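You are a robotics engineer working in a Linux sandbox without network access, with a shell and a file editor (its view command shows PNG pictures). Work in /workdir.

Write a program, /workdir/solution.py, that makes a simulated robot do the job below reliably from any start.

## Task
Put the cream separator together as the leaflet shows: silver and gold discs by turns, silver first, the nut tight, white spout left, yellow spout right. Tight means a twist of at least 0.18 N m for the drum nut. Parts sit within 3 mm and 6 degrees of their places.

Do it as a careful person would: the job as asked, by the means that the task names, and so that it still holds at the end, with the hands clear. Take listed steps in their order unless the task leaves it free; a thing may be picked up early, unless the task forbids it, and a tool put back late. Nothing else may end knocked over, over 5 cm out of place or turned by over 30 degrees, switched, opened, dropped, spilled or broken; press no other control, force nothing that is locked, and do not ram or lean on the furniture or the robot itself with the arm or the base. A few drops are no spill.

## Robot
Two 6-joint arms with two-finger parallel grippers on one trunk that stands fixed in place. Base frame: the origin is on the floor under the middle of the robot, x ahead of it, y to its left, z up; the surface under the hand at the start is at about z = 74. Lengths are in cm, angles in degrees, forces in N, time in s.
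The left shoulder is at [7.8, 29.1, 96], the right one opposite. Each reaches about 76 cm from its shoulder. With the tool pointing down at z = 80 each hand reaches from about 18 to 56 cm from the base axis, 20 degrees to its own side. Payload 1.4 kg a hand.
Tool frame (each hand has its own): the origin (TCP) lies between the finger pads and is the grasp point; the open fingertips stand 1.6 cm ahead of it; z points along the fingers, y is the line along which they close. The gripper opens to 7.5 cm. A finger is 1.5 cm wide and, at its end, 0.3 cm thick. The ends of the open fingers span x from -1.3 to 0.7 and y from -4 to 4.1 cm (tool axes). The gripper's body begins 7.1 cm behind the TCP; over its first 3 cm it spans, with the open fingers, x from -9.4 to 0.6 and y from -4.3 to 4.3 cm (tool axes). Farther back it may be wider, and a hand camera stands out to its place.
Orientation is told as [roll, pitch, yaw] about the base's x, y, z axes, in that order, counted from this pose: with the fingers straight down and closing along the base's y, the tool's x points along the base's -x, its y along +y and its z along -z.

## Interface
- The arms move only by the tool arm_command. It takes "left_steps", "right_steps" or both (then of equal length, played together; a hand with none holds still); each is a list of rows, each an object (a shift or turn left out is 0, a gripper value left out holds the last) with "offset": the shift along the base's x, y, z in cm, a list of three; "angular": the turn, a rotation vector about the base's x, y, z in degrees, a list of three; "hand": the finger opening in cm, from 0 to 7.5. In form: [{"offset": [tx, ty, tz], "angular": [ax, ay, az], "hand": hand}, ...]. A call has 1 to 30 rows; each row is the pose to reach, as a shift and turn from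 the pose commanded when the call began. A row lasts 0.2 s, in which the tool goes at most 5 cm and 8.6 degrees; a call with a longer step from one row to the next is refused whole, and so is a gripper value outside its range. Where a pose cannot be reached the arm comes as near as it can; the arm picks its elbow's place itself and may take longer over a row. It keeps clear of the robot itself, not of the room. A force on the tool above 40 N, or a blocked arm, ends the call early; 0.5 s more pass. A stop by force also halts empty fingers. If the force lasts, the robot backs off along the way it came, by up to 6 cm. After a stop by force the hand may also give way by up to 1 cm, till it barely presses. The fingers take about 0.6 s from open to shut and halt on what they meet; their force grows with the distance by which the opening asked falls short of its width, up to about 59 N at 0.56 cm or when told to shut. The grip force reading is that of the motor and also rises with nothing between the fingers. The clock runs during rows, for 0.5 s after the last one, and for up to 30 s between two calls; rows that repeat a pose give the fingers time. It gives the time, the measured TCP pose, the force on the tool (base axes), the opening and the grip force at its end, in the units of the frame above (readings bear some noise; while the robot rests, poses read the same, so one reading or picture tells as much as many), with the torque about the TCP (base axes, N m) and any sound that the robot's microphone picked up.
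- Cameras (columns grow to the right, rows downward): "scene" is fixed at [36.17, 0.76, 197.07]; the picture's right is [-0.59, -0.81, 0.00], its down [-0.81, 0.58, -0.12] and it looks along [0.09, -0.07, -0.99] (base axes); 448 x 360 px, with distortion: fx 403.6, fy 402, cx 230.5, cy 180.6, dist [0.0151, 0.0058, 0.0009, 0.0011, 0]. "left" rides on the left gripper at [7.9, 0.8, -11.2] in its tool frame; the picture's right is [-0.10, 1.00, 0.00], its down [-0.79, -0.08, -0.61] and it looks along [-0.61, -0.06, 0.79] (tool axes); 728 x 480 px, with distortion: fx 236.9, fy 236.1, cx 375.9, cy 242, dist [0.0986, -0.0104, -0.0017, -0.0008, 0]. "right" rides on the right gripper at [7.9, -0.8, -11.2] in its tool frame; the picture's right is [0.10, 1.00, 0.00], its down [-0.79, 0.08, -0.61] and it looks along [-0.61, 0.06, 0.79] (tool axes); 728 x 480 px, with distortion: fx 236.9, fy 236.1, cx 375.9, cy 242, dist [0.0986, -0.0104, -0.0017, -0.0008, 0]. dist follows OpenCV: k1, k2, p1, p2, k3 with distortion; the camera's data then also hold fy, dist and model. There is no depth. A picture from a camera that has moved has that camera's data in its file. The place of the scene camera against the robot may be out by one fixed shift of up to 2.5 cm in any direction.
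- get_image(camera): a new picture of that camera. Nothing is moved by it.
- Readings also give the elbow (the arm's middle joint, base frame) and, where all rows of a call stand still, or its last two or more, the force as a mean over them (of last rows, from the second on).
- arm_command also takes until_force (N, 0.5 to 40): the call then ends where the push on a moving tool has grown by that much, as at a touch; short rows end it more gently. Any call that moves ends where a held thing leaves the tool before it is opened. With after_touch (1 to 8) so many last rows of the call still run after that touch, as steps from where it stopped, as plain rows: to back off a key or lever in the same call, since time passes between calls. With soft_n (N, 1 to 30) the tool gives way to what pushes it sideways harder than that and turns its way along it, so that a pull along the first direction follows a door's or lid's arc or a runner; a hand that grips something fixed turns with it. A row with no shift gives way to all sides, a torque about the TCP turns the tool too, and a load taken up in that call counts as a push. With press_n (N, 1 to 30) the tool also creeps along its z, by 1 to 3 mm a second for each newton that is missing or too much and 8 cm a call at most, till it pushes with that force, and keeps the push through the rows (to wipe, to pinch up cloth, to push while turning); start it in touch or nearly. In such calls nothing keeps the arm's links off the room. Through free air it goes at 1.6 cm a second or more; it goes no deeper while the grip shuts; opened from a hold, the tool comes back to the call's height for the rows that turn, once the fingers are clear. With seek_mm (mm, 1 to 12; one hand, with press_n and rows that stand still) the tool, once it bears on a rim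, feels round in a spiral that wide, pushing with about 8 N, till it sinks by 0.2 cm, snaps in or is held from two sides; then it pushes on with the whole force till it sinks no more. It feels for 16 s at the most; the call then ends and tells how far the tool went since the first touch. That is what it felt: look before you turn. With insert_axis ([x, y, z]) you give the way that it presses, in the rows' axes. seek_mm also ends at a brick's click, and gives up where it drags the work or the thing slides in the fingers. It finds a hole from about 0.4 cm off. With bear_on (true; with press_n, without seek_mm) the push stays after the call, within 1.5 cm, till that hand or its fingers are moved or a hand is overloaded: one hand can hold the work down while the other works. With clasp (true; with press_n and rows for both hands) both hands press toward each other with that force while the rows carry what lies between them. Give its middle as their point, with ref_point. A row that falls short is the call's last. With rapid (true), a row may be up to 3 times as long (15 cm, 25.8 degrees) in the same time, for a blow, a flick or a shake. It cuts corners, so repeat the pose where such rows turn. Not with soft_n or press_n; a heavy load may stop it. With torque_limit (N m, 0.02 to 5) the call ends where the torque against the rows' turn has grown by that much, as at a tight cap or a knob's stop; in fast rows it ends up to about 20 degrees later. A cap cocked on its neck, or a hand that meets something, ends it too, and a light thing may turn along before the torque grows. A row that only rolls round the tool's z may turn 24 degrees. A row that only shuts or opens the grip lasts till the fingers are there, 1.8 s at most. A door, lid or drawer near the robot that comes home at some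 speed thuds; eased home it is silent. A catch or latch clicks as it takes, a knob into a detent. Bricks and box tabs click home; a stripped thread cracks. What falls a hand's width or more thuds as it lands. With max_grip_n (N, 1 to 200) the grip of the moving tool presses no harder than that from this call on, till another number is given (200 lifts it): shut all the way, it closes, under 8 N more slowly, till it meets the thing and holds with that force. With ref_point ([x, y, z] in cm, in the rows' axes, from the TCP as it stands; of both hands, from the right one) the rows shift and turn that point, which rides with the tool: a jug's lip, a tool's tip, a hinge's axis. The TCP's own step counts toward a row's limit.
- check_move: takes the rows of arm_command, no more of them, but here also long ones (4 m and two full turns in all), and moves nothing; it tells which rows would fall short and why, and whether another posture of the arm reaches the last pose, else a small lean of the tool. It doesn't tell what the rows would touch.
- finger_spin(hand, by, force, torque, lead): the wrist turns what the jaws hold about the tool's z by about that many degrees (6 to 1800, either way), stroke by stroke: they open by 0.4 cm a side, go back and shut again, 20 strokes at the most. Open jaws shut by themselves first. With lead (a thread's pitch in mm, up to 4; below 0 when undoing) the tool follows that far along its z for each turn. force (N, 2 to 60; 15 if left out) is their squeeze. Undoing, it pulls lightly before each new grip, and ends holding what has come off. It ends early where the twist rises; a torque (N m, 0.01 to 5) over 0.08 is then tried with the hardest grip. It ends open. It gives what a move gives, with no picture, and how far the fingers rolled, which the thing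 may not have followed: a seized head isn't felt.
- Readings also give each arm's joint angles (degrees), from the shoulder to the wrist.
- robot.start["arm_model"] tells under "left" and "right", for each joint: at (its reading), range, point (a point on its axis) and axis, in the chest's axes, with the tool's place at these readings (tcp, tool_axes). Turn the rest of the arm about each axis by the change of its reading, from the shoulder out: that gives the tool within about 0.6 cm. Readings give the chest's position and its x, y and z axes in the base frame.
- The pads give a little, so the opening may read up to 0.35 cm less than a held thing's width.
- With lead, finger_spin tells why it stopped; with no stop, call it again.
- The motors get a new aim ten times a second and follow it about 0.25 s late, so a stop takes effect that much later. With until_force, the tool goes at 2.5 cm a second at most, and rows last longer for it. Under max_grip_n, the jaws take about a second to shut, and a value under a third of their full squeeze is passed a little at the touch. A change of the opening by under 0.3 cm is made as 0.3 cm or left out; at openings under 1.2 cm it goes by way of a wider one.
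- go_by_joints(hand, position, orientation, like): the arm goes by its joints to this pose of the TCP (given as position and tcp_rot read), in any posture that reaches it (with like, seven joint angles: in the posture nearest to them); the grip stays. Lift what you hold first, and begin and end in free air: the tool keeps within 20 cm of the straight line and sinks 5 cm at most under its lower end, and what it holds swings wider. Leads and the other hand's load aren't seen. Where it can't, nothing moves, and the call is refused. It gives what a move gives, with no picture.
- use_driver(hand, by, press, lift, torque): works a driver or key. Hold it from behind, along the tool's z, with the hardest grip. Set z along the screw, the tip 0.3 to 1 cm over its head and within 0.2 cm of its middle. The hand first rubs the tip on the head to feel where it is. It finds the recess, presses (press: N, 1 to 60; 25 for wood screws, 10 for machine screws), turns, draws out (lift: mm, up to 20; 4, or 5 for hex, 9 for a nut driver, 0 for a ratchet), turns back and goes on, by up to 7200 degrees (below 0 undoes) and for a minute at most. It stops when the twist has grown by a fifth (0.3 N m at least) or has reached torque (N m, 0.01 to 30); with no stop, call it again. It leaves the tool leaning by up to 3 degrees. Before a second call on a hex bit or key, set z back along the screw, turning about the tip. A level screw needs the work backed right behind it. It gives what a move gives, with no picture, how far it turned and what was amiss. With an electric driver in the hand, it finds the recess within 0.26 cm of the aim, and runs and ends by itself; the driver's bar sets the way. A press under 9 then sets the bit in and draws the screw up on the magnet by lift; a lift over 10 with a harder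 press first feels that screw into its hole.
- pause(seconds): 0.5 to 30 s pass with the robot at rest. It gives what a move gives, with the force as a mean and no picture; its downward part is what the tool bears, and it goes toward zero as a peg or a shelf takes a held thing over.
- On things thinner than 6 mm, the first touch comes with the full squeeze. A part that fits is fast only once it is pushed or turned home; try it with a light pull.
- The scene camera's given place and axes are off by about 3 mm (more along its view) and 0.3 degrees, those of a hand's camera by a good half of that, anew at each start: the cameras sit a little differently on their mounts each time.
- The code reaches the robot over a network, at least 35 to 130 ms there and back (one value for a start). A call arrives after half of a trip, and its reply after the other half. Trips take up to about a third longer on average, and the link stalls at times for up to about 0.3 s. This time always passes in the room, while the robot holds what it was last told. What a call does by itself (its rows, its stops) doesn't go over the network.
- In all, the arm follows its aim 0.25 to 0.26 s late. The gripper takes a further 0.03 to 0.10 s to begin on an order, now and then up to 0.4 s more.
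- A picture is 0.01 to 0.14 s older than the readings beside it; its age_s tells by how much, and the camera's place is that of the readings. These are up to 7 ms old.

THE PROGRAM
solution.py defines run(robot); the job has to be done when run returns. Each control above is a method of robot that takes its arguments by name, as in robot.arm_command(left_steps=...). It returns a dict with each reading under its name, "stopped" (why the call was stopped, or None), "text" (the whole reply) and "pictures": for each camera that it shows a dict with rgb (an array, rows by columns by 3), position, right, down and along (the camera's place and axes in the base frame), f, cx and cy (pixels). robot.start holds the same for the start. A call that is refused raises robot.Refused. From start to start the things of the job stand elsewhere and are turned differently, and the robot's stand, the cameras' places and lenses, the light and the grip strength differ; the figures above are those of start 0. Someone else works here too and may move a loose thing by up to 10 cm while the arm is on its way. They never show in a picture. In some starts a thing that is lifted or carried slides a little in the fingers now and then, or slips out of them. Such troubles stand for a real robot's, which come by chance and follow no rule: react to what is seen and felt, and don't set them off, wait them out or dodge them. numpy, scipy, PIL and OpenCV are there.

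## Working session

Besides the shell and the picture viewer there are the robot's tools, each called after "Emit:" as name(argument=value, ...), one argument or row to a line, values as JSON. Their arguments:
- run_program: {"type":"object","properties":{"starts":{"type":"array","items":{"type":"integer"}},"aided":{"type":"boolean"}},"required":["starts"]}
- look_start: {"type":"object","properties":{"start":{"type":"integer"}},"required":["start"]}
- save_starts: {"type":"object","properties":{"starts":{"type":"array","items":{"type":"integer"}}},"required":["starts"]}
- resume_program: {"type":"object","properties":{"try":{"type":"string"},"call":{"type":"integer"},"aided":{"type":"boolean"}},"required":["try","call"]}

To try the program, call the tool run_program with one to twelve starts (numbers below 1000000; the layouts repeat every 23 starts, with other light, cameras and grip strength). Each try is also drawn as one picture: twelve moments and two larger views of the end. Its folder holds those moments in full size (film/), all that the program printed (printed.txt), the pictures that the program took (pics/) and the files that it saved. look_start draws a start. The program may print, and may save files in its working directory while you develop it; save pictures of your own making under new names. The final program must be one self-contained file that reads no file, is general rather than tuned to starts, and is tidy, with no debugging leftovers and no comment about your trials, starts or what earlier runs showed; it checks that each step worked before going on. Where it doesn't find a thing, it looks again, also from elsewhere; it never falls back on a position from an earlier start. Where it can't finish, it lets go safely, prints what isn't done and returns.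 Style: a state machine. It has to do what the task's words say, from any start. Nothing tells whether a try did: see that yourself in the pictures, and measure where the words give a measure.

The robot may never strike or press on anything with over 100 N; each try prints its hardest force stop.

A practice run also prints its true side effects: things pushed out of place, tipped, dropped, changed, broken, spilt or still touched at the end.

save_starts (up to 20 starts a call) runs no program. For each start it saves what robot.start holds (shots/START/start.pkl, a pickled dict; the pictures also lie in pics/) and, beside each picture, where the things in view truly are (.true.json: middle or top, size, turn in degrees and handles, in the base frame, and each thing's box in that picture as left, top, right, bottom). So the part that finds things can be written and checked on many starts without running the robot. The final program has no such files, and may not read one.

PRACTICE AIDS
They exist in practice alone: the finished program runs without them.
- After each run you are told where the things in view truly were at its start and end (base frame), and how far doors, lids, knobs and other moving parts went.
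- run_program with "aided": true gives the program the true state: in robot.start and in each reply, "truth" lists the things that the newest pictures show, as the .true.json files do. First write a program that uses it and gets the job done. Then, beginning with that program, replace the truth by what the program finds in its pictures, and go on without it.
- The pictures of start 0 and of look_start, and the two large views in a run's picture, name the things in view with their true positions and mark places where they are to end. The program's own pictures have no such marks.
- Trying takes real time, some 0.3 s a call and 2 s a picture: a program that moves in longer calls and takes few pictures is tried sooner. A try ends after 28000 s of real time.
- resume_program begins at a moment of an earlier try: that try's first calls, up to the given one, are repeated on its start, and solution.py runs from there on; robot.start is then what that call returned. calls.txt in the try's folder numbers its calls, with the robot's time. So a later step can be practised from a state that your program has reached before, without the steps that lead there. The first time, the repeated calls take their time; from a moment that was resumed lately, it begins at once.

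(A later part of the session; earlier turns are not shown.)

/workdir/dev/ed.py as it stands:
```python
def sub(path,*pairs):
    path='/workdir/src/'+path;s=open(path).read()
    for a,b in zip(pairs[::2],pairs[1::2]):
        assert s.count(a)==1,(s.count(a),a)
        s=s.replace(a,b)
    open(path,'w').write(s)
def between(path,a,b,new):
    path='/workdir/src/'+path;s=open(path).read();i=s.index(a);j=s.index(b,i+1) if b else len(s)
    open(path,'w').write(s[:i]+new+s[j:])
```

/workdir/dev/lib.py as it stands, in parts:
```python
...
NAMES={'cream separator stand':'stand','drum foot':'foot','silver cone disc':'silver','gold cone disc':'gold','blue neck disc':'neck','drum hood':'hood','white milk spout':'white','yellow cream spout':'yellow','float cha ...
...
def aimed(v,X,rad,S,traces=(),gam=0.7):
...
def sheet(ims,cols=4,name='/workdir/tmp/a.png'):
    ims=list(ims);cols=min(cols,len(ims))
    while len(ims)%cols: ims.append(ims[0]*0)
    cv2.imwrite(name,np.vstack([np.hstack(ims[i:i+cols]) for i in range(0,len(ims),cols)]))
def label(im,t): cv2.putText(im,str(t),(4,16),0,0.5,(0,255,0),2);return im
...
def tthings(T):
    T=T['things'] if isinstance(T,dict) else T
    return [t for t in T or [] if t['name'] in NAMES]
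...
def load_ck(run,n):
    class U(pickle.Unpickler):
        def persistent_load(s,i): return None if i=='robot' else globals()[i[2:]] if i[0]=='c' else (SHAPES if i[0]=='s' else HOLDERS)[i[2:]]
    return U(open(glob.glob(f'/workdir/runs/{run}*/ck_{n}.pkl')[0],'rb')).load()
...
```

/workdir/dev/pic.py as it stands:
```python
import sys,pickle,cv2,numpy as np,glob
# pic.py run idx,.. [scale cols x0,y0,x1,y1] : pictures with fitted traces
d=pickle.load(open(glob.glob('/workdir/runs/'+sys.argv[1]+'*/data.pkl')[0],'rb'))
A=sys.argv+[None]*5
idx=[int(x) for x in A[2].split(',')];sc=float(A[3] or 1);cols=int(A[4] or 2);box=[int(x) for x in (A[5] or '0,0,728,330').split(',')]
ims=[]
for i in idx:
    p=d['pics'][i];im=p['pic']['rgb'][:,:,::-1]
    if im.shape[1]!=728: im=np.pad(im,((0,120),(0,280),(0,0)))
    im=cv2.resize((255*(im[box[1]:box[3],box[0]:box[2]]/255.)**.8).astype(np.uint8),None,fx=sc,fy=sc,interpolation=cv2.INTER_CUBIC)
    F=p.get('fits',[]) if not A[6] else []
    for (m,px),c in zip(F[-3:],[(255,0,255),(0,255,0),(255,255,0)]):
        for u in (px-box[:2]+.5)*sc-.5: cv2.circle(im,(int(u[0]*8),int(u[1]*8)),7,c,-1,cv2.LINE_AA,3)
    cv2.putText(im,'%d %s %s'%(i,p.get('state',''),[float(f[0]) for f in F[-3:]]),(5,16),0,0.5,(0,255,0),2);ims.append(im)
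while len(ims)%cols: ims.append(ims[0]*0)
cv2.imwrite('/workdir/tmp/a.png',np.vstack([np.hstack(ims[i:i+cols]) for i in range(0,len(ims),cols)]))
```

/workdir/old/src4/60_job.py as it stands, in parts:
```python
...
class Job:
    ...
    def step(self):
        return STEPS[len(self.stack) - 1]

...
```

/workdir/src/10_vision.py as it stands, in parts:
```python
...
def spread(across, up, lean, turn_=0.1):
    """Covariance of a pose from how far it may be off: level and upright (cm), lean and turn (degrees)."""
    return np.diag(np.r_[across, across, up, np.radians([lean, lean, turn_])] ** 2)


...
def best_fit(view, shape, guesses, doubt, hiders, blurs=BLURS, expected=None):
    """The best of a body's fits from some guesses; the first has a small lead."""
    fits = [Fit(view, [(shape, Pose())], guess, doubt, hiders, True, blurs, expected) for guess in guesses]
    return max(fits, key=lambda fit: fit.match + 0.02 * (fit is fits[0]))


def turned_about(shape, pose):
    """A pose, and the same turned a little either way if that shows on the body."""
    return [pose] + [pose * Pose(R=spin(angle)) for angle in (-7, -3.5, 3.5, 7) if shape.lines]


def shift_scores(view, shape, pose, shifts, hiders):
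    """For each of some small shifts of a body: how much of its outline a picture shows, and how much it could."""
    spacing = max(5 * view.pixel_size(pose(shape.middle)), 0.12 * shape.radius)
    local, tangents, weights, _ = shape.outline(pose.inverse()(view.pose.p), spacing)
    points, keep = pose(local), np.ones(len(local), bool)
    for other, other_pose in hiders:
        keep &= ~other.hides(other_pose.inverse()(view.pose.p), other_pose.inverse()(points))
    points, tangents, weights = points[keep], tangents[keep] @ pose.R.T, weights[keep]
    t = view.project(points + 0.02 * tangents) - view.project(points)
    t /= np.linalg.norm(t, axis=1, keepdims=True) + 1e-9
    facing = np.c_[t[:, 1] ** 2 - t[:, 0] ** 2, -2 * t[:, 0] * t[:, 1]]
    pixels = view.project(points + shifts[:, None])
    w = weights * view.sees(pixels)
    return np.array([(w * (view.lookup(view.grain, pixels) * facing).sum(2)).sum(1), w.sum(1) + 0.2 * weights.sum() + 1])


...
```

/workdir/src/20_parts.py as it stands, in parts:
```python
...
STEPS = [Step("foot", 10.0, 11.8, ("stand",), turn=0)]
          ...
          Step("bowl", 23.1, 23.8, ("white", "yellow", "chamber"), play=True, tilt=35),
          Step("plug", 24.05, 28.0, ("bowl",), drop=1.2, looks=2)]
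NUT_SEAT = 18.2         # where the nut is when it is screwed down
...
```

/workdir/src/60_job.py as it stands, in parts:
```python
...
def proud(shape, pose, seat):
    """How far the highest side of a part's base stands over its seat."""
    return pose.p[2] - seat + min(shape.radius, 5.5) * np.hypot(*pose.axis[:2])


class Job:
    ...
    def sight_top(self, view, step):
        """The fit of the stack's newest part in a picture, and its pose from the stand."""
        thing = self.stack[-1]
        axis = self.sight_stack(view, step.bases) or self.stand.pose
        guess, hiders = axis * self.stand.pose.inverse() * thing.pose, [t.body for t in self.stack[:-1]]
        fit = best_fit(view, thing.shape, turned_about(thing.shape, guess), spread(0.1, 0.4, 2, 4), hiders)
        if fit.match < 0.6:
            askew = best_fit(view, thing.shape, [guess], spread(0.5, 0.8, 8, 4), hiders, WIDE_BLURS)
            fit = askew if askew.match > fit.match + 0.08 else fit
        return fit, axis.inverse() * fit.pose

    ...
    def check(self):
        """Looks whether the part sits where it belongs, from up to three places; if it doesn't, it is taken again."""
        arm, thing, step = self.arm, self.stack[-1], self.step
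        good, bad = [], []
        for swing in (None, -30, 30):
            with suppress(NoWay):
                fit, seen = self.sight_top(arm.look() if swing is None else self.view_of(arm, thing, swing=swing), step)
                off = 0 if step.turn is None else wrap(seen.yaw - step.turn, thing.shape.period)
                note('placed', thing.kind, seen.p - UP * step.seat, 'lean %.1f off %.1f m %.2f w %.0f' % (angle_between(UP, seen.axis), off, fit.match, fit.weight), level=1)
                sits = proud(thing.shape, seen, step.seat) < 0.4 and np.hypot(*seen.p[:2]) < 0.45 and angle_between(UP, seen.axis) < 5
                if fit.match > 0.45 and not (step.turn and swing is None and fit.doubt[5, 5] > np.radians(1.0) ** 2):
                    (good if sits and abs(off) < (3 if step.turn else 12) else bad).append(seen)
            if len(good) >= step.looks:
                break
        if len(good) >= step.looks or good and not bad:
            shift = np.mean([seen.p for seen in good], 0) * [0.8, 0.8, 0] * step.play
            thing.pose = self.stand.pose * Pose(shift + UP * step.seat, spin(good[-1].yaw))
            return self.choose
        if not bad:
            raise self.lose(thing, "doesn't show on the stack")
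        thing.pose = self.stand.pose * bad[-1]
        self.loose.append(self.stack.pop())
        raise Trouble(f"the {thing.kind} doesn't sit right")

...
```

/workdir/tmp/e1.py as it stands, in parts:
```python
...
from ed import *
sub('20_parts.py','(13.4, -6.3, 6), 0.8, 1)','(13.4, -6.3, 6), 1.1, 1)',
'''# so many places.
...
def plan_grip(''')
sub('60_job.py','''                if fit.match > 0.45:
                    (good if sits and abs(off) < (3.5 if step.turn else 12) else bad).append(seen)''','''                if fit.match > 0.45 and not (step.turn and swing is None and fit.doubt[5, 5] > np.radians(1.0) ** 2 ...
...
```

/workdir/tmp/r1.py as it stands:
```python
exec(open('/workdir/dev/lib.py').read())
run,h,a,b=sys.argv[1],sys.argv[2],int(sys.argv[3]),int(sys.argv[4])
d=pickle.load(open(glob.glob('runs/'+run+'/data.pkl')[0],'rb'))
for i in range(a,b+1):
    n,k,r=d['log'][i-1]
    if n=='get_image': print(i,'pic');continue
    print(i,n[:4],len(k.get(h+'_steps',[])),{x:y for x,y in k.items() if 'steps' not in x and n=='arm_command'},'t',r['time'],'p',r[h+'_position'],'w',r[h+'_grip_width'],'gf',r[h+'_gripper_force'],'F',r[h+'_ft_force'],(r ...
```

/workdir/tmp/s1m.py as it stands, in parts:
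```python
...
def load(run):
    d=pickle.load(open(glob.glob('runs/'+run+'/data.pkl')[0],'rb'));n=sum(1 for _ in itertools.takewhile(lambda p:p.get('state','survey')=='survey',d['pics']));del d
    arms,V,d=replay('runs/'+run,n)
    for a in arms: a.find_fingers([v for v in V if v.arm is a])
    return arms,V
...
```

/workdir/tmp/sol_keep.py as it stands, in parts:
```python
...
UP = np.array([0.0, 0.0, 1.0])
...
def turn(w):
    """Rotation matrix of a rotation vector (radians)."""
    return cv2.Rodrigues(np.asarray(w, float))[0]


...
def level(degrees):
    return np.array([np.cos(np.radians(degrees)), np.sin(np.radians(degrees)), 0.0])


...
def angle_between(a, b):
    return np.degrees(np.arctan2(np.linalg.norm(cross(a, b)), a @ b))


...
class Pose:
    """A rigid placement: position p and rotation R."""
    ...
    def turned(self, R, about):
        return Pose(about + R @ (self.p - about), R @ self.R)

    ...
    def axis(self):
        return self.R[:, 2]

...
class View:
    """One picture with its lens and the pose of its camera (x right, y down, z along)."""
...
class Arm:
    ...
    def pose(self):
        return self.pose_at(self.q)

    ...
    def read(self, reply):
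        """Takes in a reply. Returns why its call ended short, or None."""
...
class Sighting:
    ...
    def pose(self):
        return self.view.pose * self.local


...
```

```bash
cd /workdir; cat tmp/b3.py; export OMP_NUM_THREADS=1; python3 tmp/b3.py 047 2>&1 | cut -c1-200 | head -90
```

```text
exec(open('/workdir/dev/lib.py').read())
# offsets of the upper parts' axes from the stand's axis, and turns, whenever they change
for f in sorted(sum([glob.glob('runs/%s*/data.pkl'%r) for r in sys.argv[1:]],[])):
    d=pickle.load(open(f,'rb'));print(f);last=None;T={}
    for p in d['pics']:
        T|={NAMES[t['name']]:t for t in tthings(p['truth'])}
        if p.get('n',0)<14: continue
        ax=tbase(T['stand'])[1].p[:2];o=[]
        for k in('white','yellow','chamber','float','bowl','plug'):
            if k in T:
                P=tbase(T[k])[1];e=P.p[:2]-ax
                if np.hypot(*e)<3: o.append('%s(%.1f %.1f z%.1f%s)'%(k[:2],*e,P.p[2]-74,' %d'%(T[k]['yaw']-T['stand']['yaw']) if k in('white','yellow') else ''))
        s=' '.join(o)
        if s!=last: print(p['call'],p['state'][:6],p['held'] and p['held'][0],s)
        last=s
runs/047_start17/data.pkl
567 check None 
736 line_u white wh(-0.3 -0.1 z20.3 1)
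738 line_u white wh(-0.1 -0.1 z20.4 1)
747 lower white wh(0.1 -0.0 z12.5 0)
753 centre white wh(-0.0 -0.0 z11.2 1)
757 check None wh(-0.1 -0.0 z11.0 0)
773 line_u yellow wh(-0.1 -0.0 z11.0 0) ye(-0.0 -0.0 z20.4 0)
778 lower yellow wh(-0.1 -0.0 z11.0 0) ye(-0.0 -0.0 z17.3 0)
784 centre yellow wh(-0.1 -0.0 z11.0 0) ye(-0.1 -0.0 z16.0 0)
788 check None wh(-0.1 -0.0 z11.0 0) ye(-0.0 -0.0 z15.9 0)
807 line_u chamber wh(-0.1 -0.0 z11.0 0) ye(-0.0 -0.0 z15.9 0) ch(-0.2 0.2 z21.2)
813 centre chamber wh(-0.1 -0.0 z11.0 0) ye(-0.2 -0.1 z15.9 1) ch(-0.2 -0.2 z19.9)
817 check None wh(-0.1 -0.0 z11.0 0) ye(-0.2 -0.1 z15.9 1) ch(-0.2 -0.3 z19.8)
867 centre bowl wh(-0.1 -0.0 z11.0 0) ye(-0.2 -0.1 z15.9 1) ch(-0.2 -0.2 z19.8)
943 pick plug wh(-0.1 -0.0 z11.0 0) ye(-0.2 -0.1 z15.9 1) ch(-0.1 -0.2 z19.8)
956 check None wh(-0.1 -0.0 z11.0 0) ye(-0.2 -0.1 z15.9 1) ch(-0.2 -0.2 z19.8)
runs/047_start31/data.pkl
523 check None 
698 line_u white wh(-0.3 -0.1 z20.4 0)
700 line_u white wh(-0.2 0.2 z20.2 1)
709 lower white wh(0.0 0.0 z12.2 1)
715 centre white wh(-0.0 0.0 z11.1 -1)
719 check None wh(-0.0 0.1 z11.0 -1)
737 line_u yellow wh(-0.0 0.1 z11.0 -1) ye(-0.3 0.1 z20.5 0)
739 line_u yellow wh(-0.0 0.1 z11.0 -1) ye(0.0 0.1 z20.5 0)
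744 lower yellow wh(-0.0 0.1 z11.0 -1) ye(0.1 0.0 z17.4 0)
751 centre yellow wh(-0.0 0.1 z11.0 -1) ye(0.1 0.0 z16.2 0)
755 check None wh(-0.0 0.1 z11.0 -1) ye(0.1 0.0 z15.9 0)
772 line_u chamber wh(-0.0 0.1 z11.0 -1) ye(0.1 0.0 z15.9 0) ch(-0.0 -0.1 z21.0)
778 centre chamber wh(-0.0 0.1 z11.0 -1) ye(-0.0 0.0 z15.9 1) ch(-0.1 -0.0 z19.9)
782 check None wh(-0.0 0.1 z11.0 -1) ye(-0.0 0.0 z15.9 1) ch(-0.1 -0.0 z19.8)
892 check None wh(-0.0 0.1 z11.0 -1) ye(-0.1 0.0 z15.9 1) ch(-0.1 -0.0 z19.8)
runs/047_start33/data.pkl
558 check None 
718 line_u white wh(-0.2 0.1 z20.3 0)
727 lower white wh(-0.0 0.0 z12.5 -1)
732 centre white wh(-0.0 0.0 z11.2 -1)
736 check None wh(-0.0 0.0 z11.0 -1)
752 line_u yellow wh(-0.0 0.0 z11.0 -1) ye(-0.1 0.2 z20.5 1)
757 lower yellow wh(-0.0 0.0 z11.0 -1) ye(0.0 0.0 z17.5 0)
763 centre yellow wh(-0.0 0.0 z11.0 -1) ye(-0.1 0.0 z16.0 0)
767 check None wh(-0.0 0.0 z11.0 -1) ye(-0.2 0.0 z15.9 0)
784 line_u chamber wh(-0.0 0.0 z11.0 -1) ye(-0.2 0.0 z15.9 0) ch(-0.1 0.3 z21.3)
790 centre chamber wh(-0.0 0.0 z11.0 -1) ye(-0.2 0.0 z15.9 0) ch(-0.2 -0.0 z20.0)
794 check None wh(-0.0 0.0 z11.0 -1) ye(-0.2 0.0 z15.9 0) ch(-0.2 -0.0 z19.8)
807 pick float wh(0.1 0.0 z11.0 0) ye(-0.0 0.1 z15.9 1) ch(-0.1 0.2 z19.8)
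811 line_u float wh(0.1 0.0 z11.0 0) ye(0.0 0.1 z15.9 3) ch(-0.0 0.1 z19.8)
runs/047_start34/data.pkl
609 check None 
777 line_u white wh(-0.1 -0.1 z20.0 -2)
780 line_u white wh(-0.1 0.2 z20.2 -1)
789 lower white wh(-0.1 0.2 z12.3 -1)
795 centre white wh(-0.1 0.1 z11.0 -1)
797 centre white wh(-0.1 0.0 z11.0 -1)
799 centre white wh(0.1 0.0 z11.2 -1)
803 check None wh(0.1 0.0 z11.0 -1)
821 line_u yellow wh(0.1 0.0 z11.0 -1) ye(-0.1 0.2 z20.3 0)
826 lower yellow wh(0.1 0.0 z11.0 -1) ye(0.1 0.0 z17.4 -1)
831 centre yellow wh(0.1 0.0 z11.0 -1) ye(0.1 0.0 z15.9 -1)
835 check None wh(0.1 0.0 z11.0 -1) ye(0.2 0.1 z15.9 -1)
852 line_u chamber wh(0.1 0.0 z11.0 -1) ye(0.2 0.1 z15.9 -1) ch(-0.2 -0.0 z21.1)
858 centre chamber wh(0.1 0.0 z11.0 -1) ye(0.1 0.1 z15.9 -1) ch(-0.0 0.2 z20.0)
860 centre chamber wh(0.1 0.0 z11.0 -1) ye(-0.0 0.1 z15.9 -1) ch(-0.1 0.1 z20.0)
864 check None wh(0.0 0.0 z11.0 -1) ye(-0.0 0.0 z15.9 -1) ch(-0.2 0.1 z19.8)
875 pick float wh(0.0 0.0 z11.0 -1) ye(-0.1 0.1 z15.9 0) ch(-0.1 0.2 z19.8)
878 line_u float wh(0.0 0.0 z11.0 -1) ye(-0.0 0.1 z15.9 0) ch(-0.1 0.2 z19.8)
runs/047_start53/data.pkl
512 check None 
674 line_u white wh(-0.3 0.1 z20.4 0)
683 lower white wh(-0.1 -0.0 z12.4 0)
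689 centre white wh(0.0 -0.0 z11.2 0)
693 check None wh(0.0 -0.0 z11.0 0)
709 line_u yellow wh(0.0 -0.0 z11.0 0) ye(-0.1 -0.0 z20.5 1)
714 lower yellow wh(0.0 -0.0 z11.0 0) ye(0.1 -0.0 z17.3 0)
720 centre yellow wh(0.0 -0.0 z11.0 0) ye(0.1 -0.0 z16.1 0)
724 check None wh(0.0 -0.0 z11.0 0) ye(0.1 0.1 z15.9 0)
741 line_u chamber wh(0.0 -0.0 z11.0 0) ye(0.1 0.1 z15.9 0) ch(0.1 -0.3 z21.1)
747 centre chamber wh(0.0 -0.0 z11.0 0) ye(-0.0 -0.0 z15.9 0) ch(-0.1 0.0 z19.9)
751 check None wh(0.0 -0.0 z11.0 0) ye(-0.0 -0.0 z15.9 0) ch(-0.1 0.0 z19.8)
766 line_u float wh(0.0 -0.0 z11.0 0) ye(0.0 0.1 z15.9 2) ch(-0.0 0.0 z19.8)
830 centre bowl wh(0.0 -0.0 z11.0 0) ye(0.0 0.1 z15.9 2) ch(-0.0 0.1 z19.8)
832 centre bowl wh(0.0 -0.0 z11.0 0) ye(0.0 0.1 z15.9 2) ch(-0.0 0.0 z19.8)
834 centre bowl wh(0.0 -0.0 z11.0 0) ye(0.0 0.1 z15.9 2) ch(-0.0 0.1 z19.8)
838 check None wh(0.0 -0.0 z11.0 0) ye(0.0 0.1 z15.9 2) ch(0.1 0.1 z19.8)
runs/047_start59/data.pkl
505 check None 
683 line_u white wh(-0.3 -0.2 z20.4 -1)
685 line_u white wh(-0.0 0.1 z20.4 -1)
695 lower white wh(-0.0 -0.1 z12.4 -1)
```

```bash
cd /workdir; export OMP_NUM_THREADS=1; grep -l "left the tool" runs/*/printed.txt; grep -h "left the tool" -A2 runs/*/printed.txt | cut -c1-160; ls -d runs/* | wc -l; cat > tmp/k1.py <<'EOF'
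exec(open('/workdir/dev/lib.py').read())
for f in sorted(sum([glob.glob('runs/%s*/data.pkl'%r) for r in sys.argv[1:]],[])):
    d=pickle.load(open(f,'rb'));print(f);last=None;T={}
    for p in d['pics']:
        T|={NAMES[t['name']]:t for t in tthings(p['truth'])}
        if p.get('n',0)<19 or 'plug' not in T or 'bowl' not in T: continue
        t=T['plug'];b=T['bowl']
        s='%s tilt %s yaw %s z %s bowl %s %s'%(np.round(np.array(t['centre'])-b['centre'],1),t['tilt'],t['yaw'],t['foot_top_z'],b['centre'],b['tilt'])
        if s!=last: print(p['call'],p['state'][:6],p['held'] and p['held'][0],s)
        last=s
EOF
python3 tmp/k1.py 047 046
```

```text
runs/042_start26/printed.txt
runs/042_start36/printed.txt
runs/043_start49/printed.txt
runs/047_start17/printed.txt
carry: the left arm was stopped on its way: stopped in row 4 (left hand): the held thing left the tool; the commanded pose is now the measured one
refound foot [39.95 15.8  74.77] [0. 0. 1.] from [41.61 13.94 83.53]
carry: the left arm was stopped on its way: stopped in row 7 (left hand): the held thing left the tool; the commanded pose is now the measured one
try_again: the hood doesn't show in the hand
refound hood [50.64  2.18 73.93] [0. 0. 1.] from [49.53  2.63 89.51]
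--
carry: the right arm was stopped on its way: stopped in row 6 (right hand): the held thing left the tool; the commanded pose is now the measured one
refound bowl [ 71.96 -52.93  74.45] [ 0.12 -0.01  0.99] from [ 67.69 -48.1   84.2 ]
choose: the bowl can't be gripped where it was seen
--
carry: the left arm was stopped on its way: stopped in row 6 (left hand): the held thing left the tool; the commanded pose is now the measured one
refound hood [52.69  7.59 74.59] [-0.01 -0.21  0.98] from [50.32  3.59 85.68]
pick: the left arm was stopped: stopped in row 1 (left hand): the held thing left the tool; the commanded pose is now the measured one
refound nut [33.64 35.44 74.82] [-0.4   0.01  0.92] from [34.22 35.33 77.89]
tight 18 strokes, free 0.04, twist 0.40, h 18.20
carry: the right arm was stopped on its way: stopped in row 4 (right hand): the held thing left the tool; the commanded pose is now the measured one
refound bowl [ 57.24 -49.87  74.69] [-0. -0.  1.] from [ 57.46 -45.35  83.27]
The cream separator is put together.
--
carry: the left arm was stopped on its way: stopped in row 9 (left hand): the held thing left the tool; the commanded pose is now the measured one
refound foot [42.12  1.52 74.04] [0.   0.01 1.  ] from [38.71  3.78 87.98]
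tight 17 strokes, free 0.04, twist 0.40, h 18.20
88
runs/046_start23/data.pkl
runs/046_start28/data.pkl
runs/046_start35/data.pkl
runs/046_start47/data.pkl
runs/046_start48/data.pkl
runs/046_start52/data.pkl
runs/047_start17/data.pkl
runs/047_start31/data.pkl
runs/047_start33/data.pkl
runs/047_start34/data.pkl
runs/047_start53/data.pkl
runs/047_start59/data.pkl
```

```bash
cd /workdir; awk '/pick foot/{p=1} p' runs/047_start17/log.txt | cut -c1-170 | head -40; python3 tmp/r1.py 047_start17 left 140 160 | cut -c1-200
```

```text
178 pick foot left [34.14 15.56 74.83] tilt 15.00 
183   seen foot [-0.04  0.03  0.05] m 0.81 lean 0.5
185   seen foot [-0.01  0.12  0.01] m 0.81 lean 0.5
186   at grip [-0.03 -0.02 -0.06] None
187   width 1.54
190   held m 0.73 w 212 shown 0.76
190   in hand [-0.01  0.04 -0.05] [-0.14 -0.04  0.24] o 1.54
190 STATE carry 1 pic 47
191 STATE recover 1 pic 47
193 STATE choose 1 pic 47
193 STATE search 1 pic 47
202 refound foot [42.12  1.52 74.04] [0.   0.01 1.  ] from [38.71  3.78 87.98]
206 STATE choose 1 pic 53
206 STATE pick 1 pic 53
206 pick foot left [42.03  1.7  74.08] tilt 20.00 
210   seen foot [ 0.04 -0.05 -0.09] m 0.71 lean 0.6
212   seen foot [-0.02 -0.06  0.03] m 0.71 lean 0.6
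213   at grip [0.01 0.04 0.03] None
214   width 1.54
217   held m 0.72 w 213 shown 0.79
217   in hand [ 0.15  0.04 -0.04] [0.24 0.52 0.27] o 1.54
217 STATE carry 1 pic 56
219 STATE line_up 1 pic 56
220   held m 0.80 w 213 shown 0.79
220   in hand [ 0.    0.   -0.03] [-0.08 -0.27  0.1 ] o 1.54
220   stack [-0.15 -0.53  0.12] lean 0.6 m 0.78 w 254 [0.01 0.02 0.03]
220   lined [-0.06  0.72 -0.21] lean 0.87
224   held m 0.79 w 213 shown 0.79
224   in hand [ 0.  0. -0.] [0.11 0.06 0.02] o 1.54
224   stack [-0.04 -0.1   0.12] lean 0.6 m 0.77 w 239 [0.02 0.03 0.03]
224   lined [-0.11  0.18 -0.03] lean 0.49
227 STATE lower 1 pic 58
228   low 12.19 [-0.16  0.17 12.08] [ 2.  -2.7 -2.5]
229   low 11.78 [-0.16  0.14 11.48] [ 2.7 -2.4 -2.4]
230   low 11.36 [-0.03  0.09 11.08] [ 2.1 -0.7 -2.3]
231   low 10.95 [-0.04  0.1  10.94] [ 0.2  0.3 -2.4]
232   low 10.54 [-0.06  0.09 10.51] [ 0.5 -0.9 -2. ]
233   low 10.12 [-0.08  0.08 10.05] [ 1.  -0.2 -2.2]
234   low 9.71 [-0.02  0.05  9.84] [2.2 0.2 7.8]
234   felt -0.16
140 arm_ 0 {} t 258.2 p [28.3, 44.0, 103.07] w 7.5 gf 0.0 F [-1.2, -0.4, 0.7]  []
141 arm_ 0 {} t 259.3 p [28.3, 44.01, 103.07] w 7.5 gf 0.0 F [0.7, 0.1, 0.5]  []
142 pic
143 arm_ 0 {'until_force': 12} t 262.3 p [28.3, 44.0, 103.07] w 7.5 gf 0.0 F [-1.1, -0.4, 0.1]  []
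144 arm_ 0 {'max_grip_n': 200} t 263.6 p [28.3, 44.0, 103.07] w 7.5 gf 0.0 F [0.3, 0.0, 0.0]  []
145 arm_ 0 {} t 264.8 p [28.3, 44.0, 103.07] w 7.5 gf 0.1 F [0.2, 1.0, -0.6]  []
146 arm_ 0 {} t 266.2 p [28.3, 44.0, 103.07] w 7.5 gf 0.1 F [0.3, -0.5, -0.7]  []
147 arm_ 0 {} t 268.1 p [28.3, 44.0, 103.07] w 7.5 gf 0.0 F [0.3, 0.0, -0.3]  []
148 arm_ 0 {} t 269.3 p [28.3, 44.0, 103.07] w 7.5 gf 0.0 F [0.4, 0.5, -0.3]  []
149 arm_ 0 {} t 270.4 p [28.3, 44.0, 103.07] w 7.5 gf 0.1 F [0.3, 0.5, 0.5]  []
150 arm_ 0 {} t 271.5 p [28.3, 44.0, 103.07] w 7.5 gf 0.2 F [-0.2, 0.0, -1.0]  []
151 arm_ 0 {} t 273.0 p [28.3, 44.0, 103.07] w 7.5 gf 0.1 F [-0.5, 0.5, 0.7]  []
152 arm_ 0 {'max_grip_n': 200} t 274.2 p [28.3, 44.0, 103.07] w 7.5 gf 0.0 F [0.0, -0.2, 0.5]  []
153 arm_ 0 {} t 276.5 p [28.3, 44.0, 103.07] w 7.5 gf 0.1 F [0.9, -0.1, 0.3]  []
154 arm_ 0 {} t 278.8 p [28.3, 44.0, 103.07] w 7.5 gf 0.0 F [0.3, -0.6, 0.0]  []
155 pic
156 arm_ 0 {} t 283.2 p [28.3, 44.0, 103.07] w 7.5 gf 0.1 F [-0.8, -0.8, -0.1]  []
157 pic
158 arm_ 0 {} t 287.4 p [28.3, 44.0, 103.07] w 7.5 gf 0.0 F [0.3, 0.1, 0.0]  []
159 go_b 0 {} t 288.3 p [28.3, 44.0, 103.07] w 7.5 gf 0.0 F [0.2, 0.3, -1.5]  []
160 arm_ 0 {'max_grip_n': 200} t 289.3 p [28.3, 44.0, 103.07] w 7.5 gf 0.0 F [0.1, 0.0, -0.2]  []
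```

```bash
cd /workdir; export OMP_NUM_THREADS=1; cat > tmp/k1.py <<'EOF'
exec(open('/workdir/dev/lib.py').read())
for f in sorted(sum([glob.glob('runs/%s*/data.pkl'%r) for r in sys.argv[1:]],[])):
    d=pickle.load(open(f,'rb'));print(f);last=None;T={}
    for p in d['pics']:
        N={NAMES[t['name']]:t for t in tthings(p['truth'])};T|=N
        if p.get('n',0)<19: continue
        print(p['call'],p['state'][:6],list(N),N.get('plug'))
EOF
python3 tmp/k1.py 047_start59 047_start17 | cut -c1-330; ls runs/047_start59/film
```

```text
runs/047_start17/data.pkl
873 check ['stand', 'foot', 'silver', 'gold', 'neck', 'hood', 'white', 'yellow', 'chamber'] None
877 pick ['stand', 'foot', 'silver', 'gold', 'neck', 'hood', 'white', 'yellow', 'chamber'] None
880 pick ['stand', 'foot', 'silver', 'gold', 'neck', 'hood', 'white', 'yellow', 'chamber'] None
885 pick ['stand', 'foot', 'silver', 'gold', 'neck', 'hood', 'white', 'yellow', 'chamber'] None
889 line_u ['stand', 'foot', 'silver', 'gold', 'neck', 'hood', 'white', 'yellow', 'chamber'] None
897 check ['stand', 'foot', 'silver', 'gold', 'neck', 'hood', 'white', 'yellow', 'chamber'] None
899 check ['stand', 'foot', 'silver', 'gold', 'neck', 'hood', 'white', 'yellow', 'chamber'] None
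901 check ['stand', 'foot', 'silver', 'gold', 'neck', 'hood', 'white', 'yellow', 'chamber'] None
907 pick ['stand', 'foot', 'silver', 'gold', 'neck', 'hood', 'white', 'yellow', 'chamber'] None
909 pick ['stand', 'foot', 'silver', 'gold', 'neck', 'hood', 'white', 'yellow', 'chamber'] None
914 pick ['stand', 'foot', 'silver', 'gold', 'neck', 'hood', 'white', 'yellow', 'chamber'] None
917 line_u ['stand', 'foot', 'silver', 'gold', 'neck', 'hood', 'white', 'yellow', 'chamber'] None
925 check ['stand', 'foot', 'silver', 'gold', 'neck', 'hood', 'white', 'yellow', 'chamber'] None
927 check ['stand', 'foot', 'silver', 'gold', 'neck', 'hood', 'white', 'yellow', 'chamber'] None
929 check ['stand', 'foot', 'silver', 'gold', 'neck', 'hood', 'white', 'yellow', 'chamber'] None
935 pick ['stand', 'foot', 'silver', 'gold', 'neck', 'hood', 'white', 'yellow', 'chamber'] None
938 pick ['stand', 'foot', 'silver', 'gold', 'neck', 'hood', 'white', 'yellow', 'chamber'] None
943 pick ['stand', 'foot', 'silver', 'gold', 'neck', 'hood', 'white', 'yellow', 'chamber'] None
946 line_u ['stand', 'foot', 'silver', 'gold', 'neck', 'hood', 'white', 'yellow', 'chamber'] None
956 check ['stand', 'foot', 'silver', 'gold', 'neck', 'hood', 'white', 'yellow', 'chamber'] None
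958 check ['stand', 'foot', 'silver', 'gold', 'neck', 'hood', 'white', 'yellow', 'chamber'] None
runs/047_start59/data.pkl
861 check ['stand', 'foot', 'silver', 'gold', 'neck', 'hood', 'white', 'yellow', 'chamber'] None
865 pick ['stand', 'foot', 'silver', 'gold', 'neck', 'hood', 'white', 'yellow', 'chamber'] None
868 pick ['stand', 'foot', 'silver', 'gold', 'neck', 'hood', 'white', 'yellow', 'chamber'] None
874 pick ['stand', 'foot', 'silver', 'gold', 'neck', 'hood', 'white', 'yellow', 'chamber'] None
878 line_u ['stand', 'foot', 'silver', 'gold', 'neck', 'hood', 'white', 'yellow', 'chamber'] None
888 check ['stand', 'foot', 'silver', 'gold', 'neck', 'hood', 'white', 'yellow', 'chamber'] None
890 check ['stand', 'foot', 'silver', 'gold', 'neck', 'hood', 'white', 'yellow', 'chamber'] None
00_0s.png
01_38s.png
02_124s.png
03_174s.png
04_246s.png
05_344s.png
06_532s.png
07_730s.png
08_911s.png
09_1067s.png
10_1320s.png
11_1495s.png
```

```bash
cd /workdir; export OMP_NUM_THREADS=1; python3 dev/pic.py 047_start59 177,178,179,180,181 0.9 2; ls -la tmp/a.png
```

```text
-rw-r--r-- 1 agent agent 1507532 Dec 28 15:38 tmp/a.png
```

View /workdir/tmp/a.png

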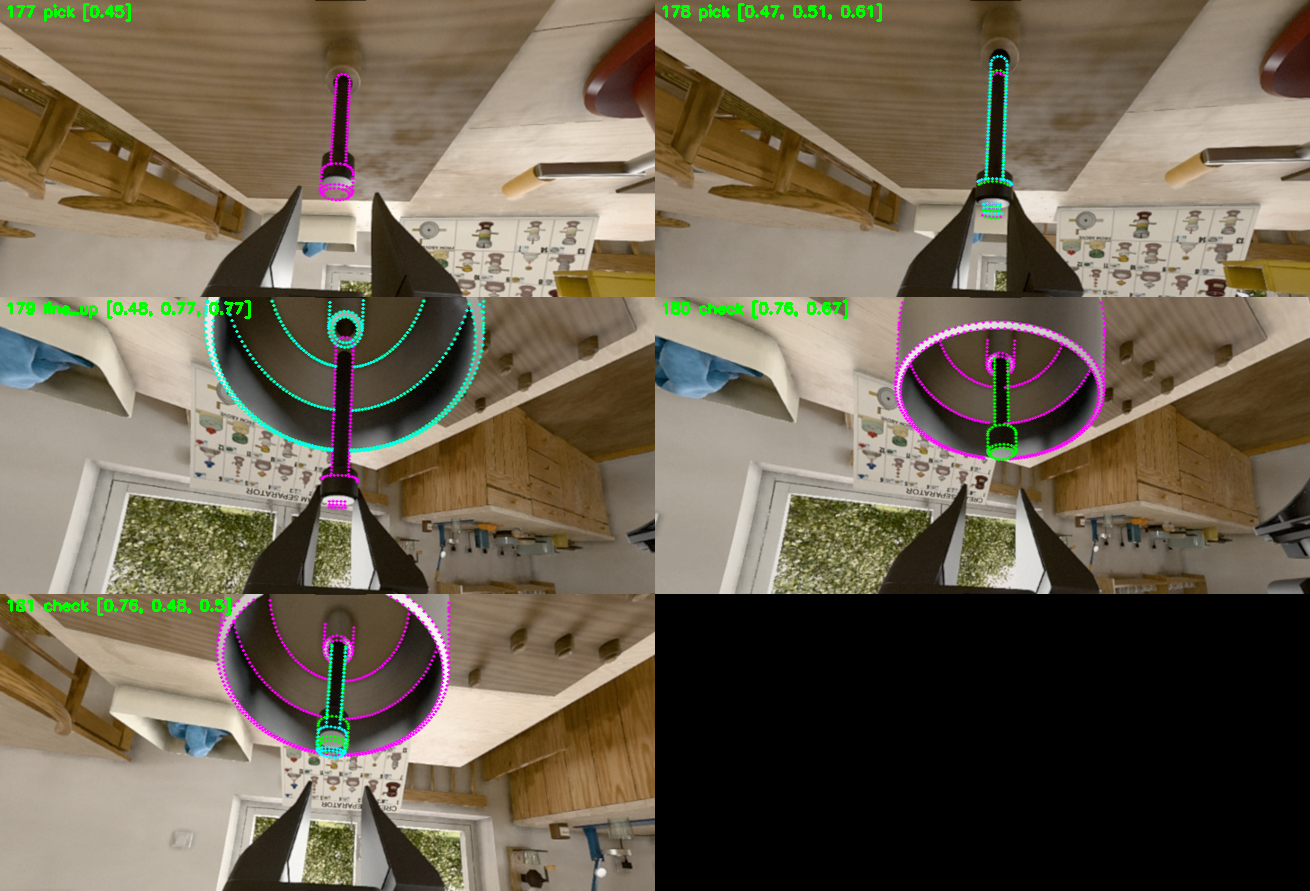

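```bash
cd /workdir; export OMP_NUM_THREADS=1; cat > tmp/k2.py <<'EOF'
exec(open('/workdir/dev/lib.py').read())
ims=[]
for run,idx in (('047_start17',(188,189,190,195,196,197,202,203)),('047_start59',(180,181)),('047_start53',(181,182))):
    d=pickle.load(open('runs/%s/data.pkl'%run,'rb'))
    for i in idx:
        p=d['pics'][i];v=View(p['pic'],p['cam'],p['opening']);v.pose=Pose(*p['pose'])
        b=[t for t in p['things'] if t[0]=='bowl'][0]
        ims.append(label(aimed(v,b[1]+UP*6.5,7.5,330,gam=0.55),run[-2:]+':%d'%i))
sheet(ims,4)
EOF
python3 tmp/k2.py
```

```text
(no output)
```

View /workdir/tmp/a.png

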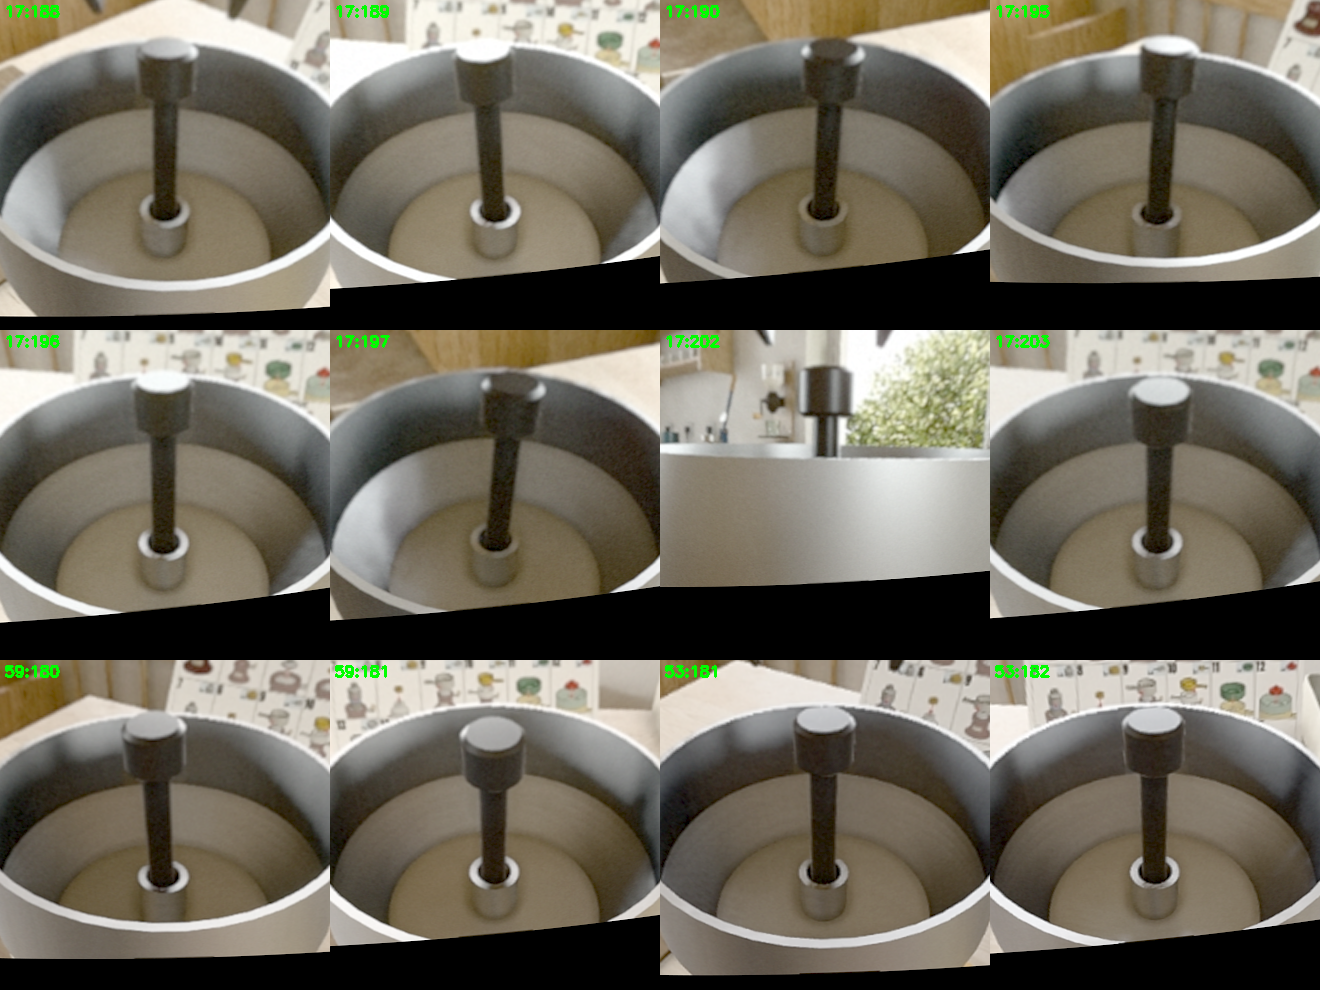

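```bash
cd /workdir; for r in runs/04[0-7]*; do l=$(grep -E "placed plug|lowered plug" $r/log.txt | sed -E 's/^[0-9]+ (placed|lowered) plug/\1/; s/ off 0.0//; s/ w [0-9]+//' | cut -c1-62 | tr '\n' '|'); [ -n "$l" ] && echo "${r:5} $l"; done | cut -c1-330; python3 - <<'EOF'
import glob,re,collections,numpy as np
D=collections.defaultdict(list)
for f in glob.glob('/workdir/runs/04[2-7]*/log.txt'):
    for m in re.finditer(r'placed (\w+) \[(.*?)\] lean (\S+) off (\S+) m (\S+)',open(f).read()):
        p=np.array(m[2].split(),float)
        if float(m[5])>.45: D[m[1]].append((np.hypot(*p[:2]),p[2],float(m[3]),float(m[5])))
for k,v in D.items():
    v=np.array(v);print(k,len(v),'off',np.percentile(v[:,0],[50,90,100]).round(2),'z',np.percentile(v[:,1],[0,50,100]).round(2),'lean',np.percentile(v[:,2],[50,90,100]).round(1),'m',np.percentile(v[:,3],[0,50]).round(2))
EOF
```

```text
042_start27 lowered [0.12 0.16 0.03] proud 0.06 lean 1.2 [ 0.2  0.4 -0.5]|lowered [0.07 0.06 0.2 ] proud 0.21 lean 0.4 [-0.6 -0.8 -1.9]|placed [ 0.01  0.02 -0.05] lean 0.4 m 0.72|placed [ 0.02 -0.06  0.03] lean 0.3 m 0.74|
042_start29 lowered [-0.16 -0.51  2.27] proud 2.31 lean 1.8 [-1.2 -0.5  6.|lowered [-0.06 -0.31  2.31] proud 2.32 lean 0.8 [-0.3 -0.1  6.|lowered [ 0.21 -0.39  2.31] proud 2.33 lean 0.8 [ 0.5 -1.   6.|lowered [0.39 0.06 2.32] proud 2.37 lean 2.3 [-0.8  0.   6.8]|lowered [0.39 0.06 2.36] proud 2.43 lean 3.7 [-0.3 -0.4  8.4]|
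042_start38 lowered [0.23 0.42 0.23] proud 0.27 lean 1.8 [0.3 0.  0.6]|lowered [0.23 0.35 0.21] proud 0.23 lean 0.8 [-1.2  0.4 -1.2]|lowered [0.04 0.06 0.35] proud 0.37 lean 1.0 [1.8 1.3 0. ]|lowered [0.19 0.33 0.19] proud 0.21 lean 1.3 [1.9 0.5 1.4]|placed [-0.09  0.12  0.15] lean 0.8 m 0.68|placed [0.01 0.12 0.03] lean 0.3 m 0
043_start14 lowered [ 0.11 -0.02  0.03] proud 0.03 lean 0.1 [1.3 0.7 1.1]|placed [ 0.06 -0.05  0.08] lean 0.8 m 0.71|placed [ 0.05 -0.11 -0.01] lean 0.3 m 0.75|
043_start16 lowered [0.22 0.15 0.09] proud 0.11 lean 0.7 [1.1 0.5 1. ]|lowered [0.22 0.15 0.09] proud 0.10 lean 0.4 [-0.9 -0.9 -2.2]|lowered [0.28 0.2  0.21] proud 0.22 lean 0.8 [1.3 1.9 0.6]|lowered [0.17 0.11 0.3 ] proud 0.34 lean 1.7 [2.  2.  1.9]|placed [ 0.02  0.01 -0.01] lean 0.5 m 0.71|placed [ 0.04 -0.04  0.05] lean 0.3 
043_start20 lowered [-0.12 -0.03  2.33] proud 2.34 lean 0.1 [-1.3 -0.5  8.|lowered [0.27 0.08 0.18] proud 0.20 lean 0.9 [1.5 0.6 0.7]|lowered [0.29 0.15 0.24] proud 0.26 lean 0.8 [-0.3 -0.1 -1.5]|lowered [0.26 0.16 0.3 ] proud 0.31 lean 0.7 [1.1 1.1 1. ]|lowered [0.23 0.06 0.35] proud 0.39 lean 1.9 [ 0.6  0.1 -1.2]|placed [ 0.07
043_start49 lowered [0.15 0.2  0.07] proud 0.08 lean 0.8 [0.9 1.  1.5]|lowered [0.17 0.23 0.11] proud 0.12 lean 0.7 [ 0.4 -0.1 -0.8]|lowered [0.2  0.22 0.15] proud 0.16 lean 0.7 [2.2 2.3 1.6]|lowered [0.12 0.05 0.34] proud 0.38 lean 1.9 [1.7 2.2 0.3]|placed [0.01 0.03 0.  ] lean 0.3 m 0.76|placed [ 0.05 -0.07 -0.01] lean 0.1 m 0
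043_start9 lowered [0.23 0.21 0.21] proud 0.22 lean 0.8 [1.2 1.3 1. ]|lowered [0.22 0.19 0.23] proud 0.24 lean 0.7 [-1.1 -0.1 -1.6]|lowered [0.26 0.23 0.25] proud 0.27 lean 0.7 [1.5 1.1 0.1]|lowered [0.19 0.14 0.33] proud 0.36 lean 1.9 [ 0.2  0.8 -1.3]|placed [ 0.04  0.01 -0.1 ] lean 0.8 m 0.71|placed [ 0.04 -0.06 -0.01] lean 0.
046_start23 placed [ 0.04  0.   -0.05] lean 0.6 m 0.65|placed [ 0.03 -0.03  0.01] lean 0.3 m 0.75|
046_start28 placed [0.03 0.01 0.06] lean 0.5 m 0.75|placed [ 0.05 -0.    0.06] lean 0.3 m 0.73|
046_start35 placed [-0.    0.03  0.03] lean 0.5 m 0.78|placed [ 0.03 -0.03 -0.  ] lean 0.2 m 0.79|
046_start47 placed [0.04 0.03 0.  ] lean 3.3 m 0.77|placed [ 0.07 -0.05  0.09] lean 2.8 m 0.73|
046_start48 placed [ 0.03  0.02 -0.02] lean 0.8 m 0.69|placed [ 0.04 -0.09 -0.03] lean 0.7 m 0.71|
046_start52 placed [0.05 0.01 0.07] lean 0.3 m 0.75|placed [ 0.05 -0.01  0.07] lean 0.1 m 0.71|
047_start17 placed [ 0.55  0.48 -0.27] lean 4.5 m 0.72|placed [ 0.89  0.1  -0.06] lean 3.3 m 0.69|placed [ 0.23  0.56 -0.29] lean 5.2 m 0.70|placed [0.1  0.07 0.05] lean 4.3 m 0.61|placed [ 0.74  0.06 -0.17] lean 2.8 m 0.73|placed [ 0.2   0.4  -0.24] lean 4.8 m 0.63|placed [ 0.05 -0.08  0.08] lean 2.6 m 0.66|placed [ 0.07  0.01 
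047_start31 placed [ 0.07 -0.    0.  ] lean 0.4 m 0.58|placed [ 0.05 -0.05  0.01] lean 0.3 m 0.66|
047_start33 placed [-0.02  0.08  0.  ] lean 0.4 m 0.73|placed [ 0.04  0.03 -0.01] lean 0.2 m 0.74|
047_start34 placed [ 0.09 -0.03 -0.  ] lean 0.1 m 0.64|placed [ 0.07 -0.09 -0.05] lean 0.5 m 0.67|
047_start53 placed [0.01 0.05 0.14] lean 0.2 m 0.74|placed [0.04 0.1  0.07] lean 0.4 m 0.73|
047_start59 placed [ 0.03 -0.   -0.1 ] lean 3.8 m 0.67|placed [ 0.02 -0.01  0.14] lean 0.4 m 0.48|
foot 23 off [0.02 0.07 0.11] z [-0.11 -0.07  0.11] lean [0.2 0.3 0.3] m [0.72 0.79]
silver 117 off [0.04 0.08 0.34] z [-0.08  0.    0.57] lean [0.5 0.9 1.8] m [0.52 0.73]
gold 92 off [0.03 0.07 0.1 ] z [-0.1  -0.    0.07] lean [0.6 0.9 1.6] m [0.58 0.76]
neck 23 off [0.04 0.06 0.07] z [0.02 0.08 0.12] lean [1.3 1.8 2.1] m [0.7  0.76]
hood 23 off [0.06 0.12 0.13] z [-0.01  0.02  0.06] lean [0.2 0.5 0.6] m [0.63 0.76]
nut 22 off [0.05 0.08 0.09] z [-0.1   0.    0.09] lean [0.6 1.  1.1] m [0.63 0.74]
white 46 off [0.08 0.13 0.16] z [-0.27 -0.05  0.02] lean [0.4 0.8 1.1] m [0.57 0.72]
yellow 44 off [0.08 0.15 0.2 ] z [-0.32 -0.1   0.07] lean [0.8 1.2 1.4] m [0.6  0.72]
chamber 22 off [0.06 0.15 0.22] z [-0.14 -0.01  0.07] lean [0.6 1.  1.5] m [0.64 0.74]
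float 22 off [0.05 0.09 0.11] z [-0.02  0.15  0.26] lean [0.4 0.5 0.6] m [0.69 0.74]
bowl 20 off [0.09 0.16 0.28] z [-0.13  0.02  0.22] lean [0.5 0.8 1. ] m [0.57 0.77]
plug 44 off [0.07 0.36 0.9 ] z [-0.29  0.    0.15] lean [0.4 3.7 5.2] m [0.48 0.72]
```

```bash
cd /workdir; export OMP_NUM_THREADS=1; cat > tmp/e2.py <<'EOF'
import sys; sys.path.insert(0,'/workdir/dev')
from ed import *
sub('20_parts.py','("bowl",), drop=1.2, looks=2)','("bowl",), drop=0.15, looks=2, tilt=50)')
sub('60_job.py','''        fit = best_fit(view, thing.shape, turned_about(thing.shape, guess), spread(0.1, 0.4, 2, 4), hiders)
''','''        fit = best_fit(view, thing.shape, turned_about(thing.shape, guess) + leaning(thing.shape, guess), spread(0.1, 0.4, 2, 4), hiders)
''',
'''                sits = proud(thing.shape, seen, step.seat) < 0.4 and np.hypot(*seen.p[:2]) < 0.45 and angle_between(UP, seen.axis) < 5
''','''                upright = np.hypot(*seen.axis[:2]) * max(thing.shape.height, 5) < 0.42
                sits = upright and proud(thing.shape, seen, step.seat) < 0.4 and np.hypot(*seen.p[:2]) < 0.45
''')
sub('10_vision.py','''def shift_scores(''','''def leaning(shape, pose):
    """A slender body's pose tipped a little to each side."""
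    return [pose.turned(turn(0.07 * level(a)), pose.p) for a in range(0, 360, 45) if shape.height > 5 * shape.radius]


def shift_scores(''')
EOF
python3 tmp/e2.py; cat > tmp/k3.py <<'EOF'
exec(open('/workdir/dev/lib.py').read())
import re
def note(*a,level=0): pass
for f in sorted(sum([glob.glob('runs/%s*/data.pkl'%r) for r in sys.argv[1:]],[])):
    run=f.split('/')[1];d=pickle.load(open(f,'rb'));log=open(f[:-8]+'log.txt').read()
    for m in re.finditer(r'(\d+) STATE check 20 pic (\d+)',log):
        J=load_ck(run,int(m[1]));o=[]
        for i in range(int(m[2]),min(int(m[2])+3,len(d['pics']))):
            p=d['pics'][i]
            if p['state']!='check': break
            v=View(p['pic'],p['cam'],p['opening']);v.pose=Pose(*p['pose'])
            fit,seen=J.sight_top(v,STEPS[-1]);o.append('%s ax %s m %.2f |'%(seen.p-UP*24.05,np.degrees(seen.axis[:2]).round(1),fit.match))
        print(run,*o)
EOF
python3 tmp/k3.py 047 046
```

```text
046_start23 [ 0.04  0.   -0.05] ax [0.6 0.3] m 0.65 | [ 0.03 -0.03  0.01] ax [ 0.2 -0.2] m 0.75 |
046_start28 [0.03 0.01 0.06] ax [ 0.5 -0.3] m 0.75 | [ 0.05 -0.    0.06] ax [ 0.3 -0.1] m 0.73 |
046_start35 [-0.    0.03  0.03] ax [-0.2 -0.4] m 0.78 | [ 0.03 -0.03 -0.  ] ax [-0.1 -0.2] m 0.79 |
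046_start47 [0.04 0.03 0.  ] ax [1.4 3. ] m 0.77 | [ 0.07 -0.05  0.09] ax [0.7 2.7] m 0.73 |
046_start48 [ 0.03  0.02 -0.02] ax [-0.6 -0.6] m 0.69 | [ 0.04 -0.09 -0.03] ax [-0.6 -0.3] m 0.71 |
046_start52 [0.05 0.01 0.07] ax [ 0.3 -0.1] m 0.75 | [ 0.05 -0.01  0.07] ax [0.1 0. ] m 0.71 |
047_start17 [0.04 0.05 0.01] ax [4.1 3.8] m 0.61 | [ 0.89  0.1  -0.06] ax [0.  3.3] m 0.69 | [ 0.03  0.07 -0.1 ] ax [4.1 5. ] m 0.65 |
047_start17 [0.1  0.07 0.05] ax [4.1 1.2] m 0.61 | [ 0.1  -0.02 -0.  ] ax [4.6 1.4] m 0.62 | [ 0.05  0.02 -0.08] ax [4.6 2.7] m 0.62 |
047_start17 [ 0.05 -0.08  0.08] ax [2.1 1.6] m 0.66 | [ 0.07  0.01 -0.03] ax [ 0.3 -0.2] m 0.65 |
047_start31 [ 0.07 -0.    0.  ] ax [ 0.4 -0.1] m 0.58 | [ 0.05 -0.05  0.01] ax [ 0.2 -0.1] m 0.66 |
047_start33 [-0.02  0.08  0.  ] ax [ 0.4 -0.1] m 0.73 | [ 0.04  0.03 -0.01] ax [ 0.2 -0.2] m 0.74 |
047_start34 [ 0.09 -0.03 -0.  ] ax [ 0.1 -0. ] m 0.64 | [ 0.07 -0.09 -0.05] ax [0.5 0. ] m 0.67 |
047_start53 [0.01 0.05 0.14] ax [ 0.1 -0.2] m 0.74 | [0.04 0.1  0.07] ax [0.4 0.1] m 0.73 |
047_start59 [ 0.03 -0.   -0.1 ] ax [-3.8  0.3] m 0.67 | [ 0.05 -0.01  0.08] ax [-5.3 -0.6] m 0.70 |
```

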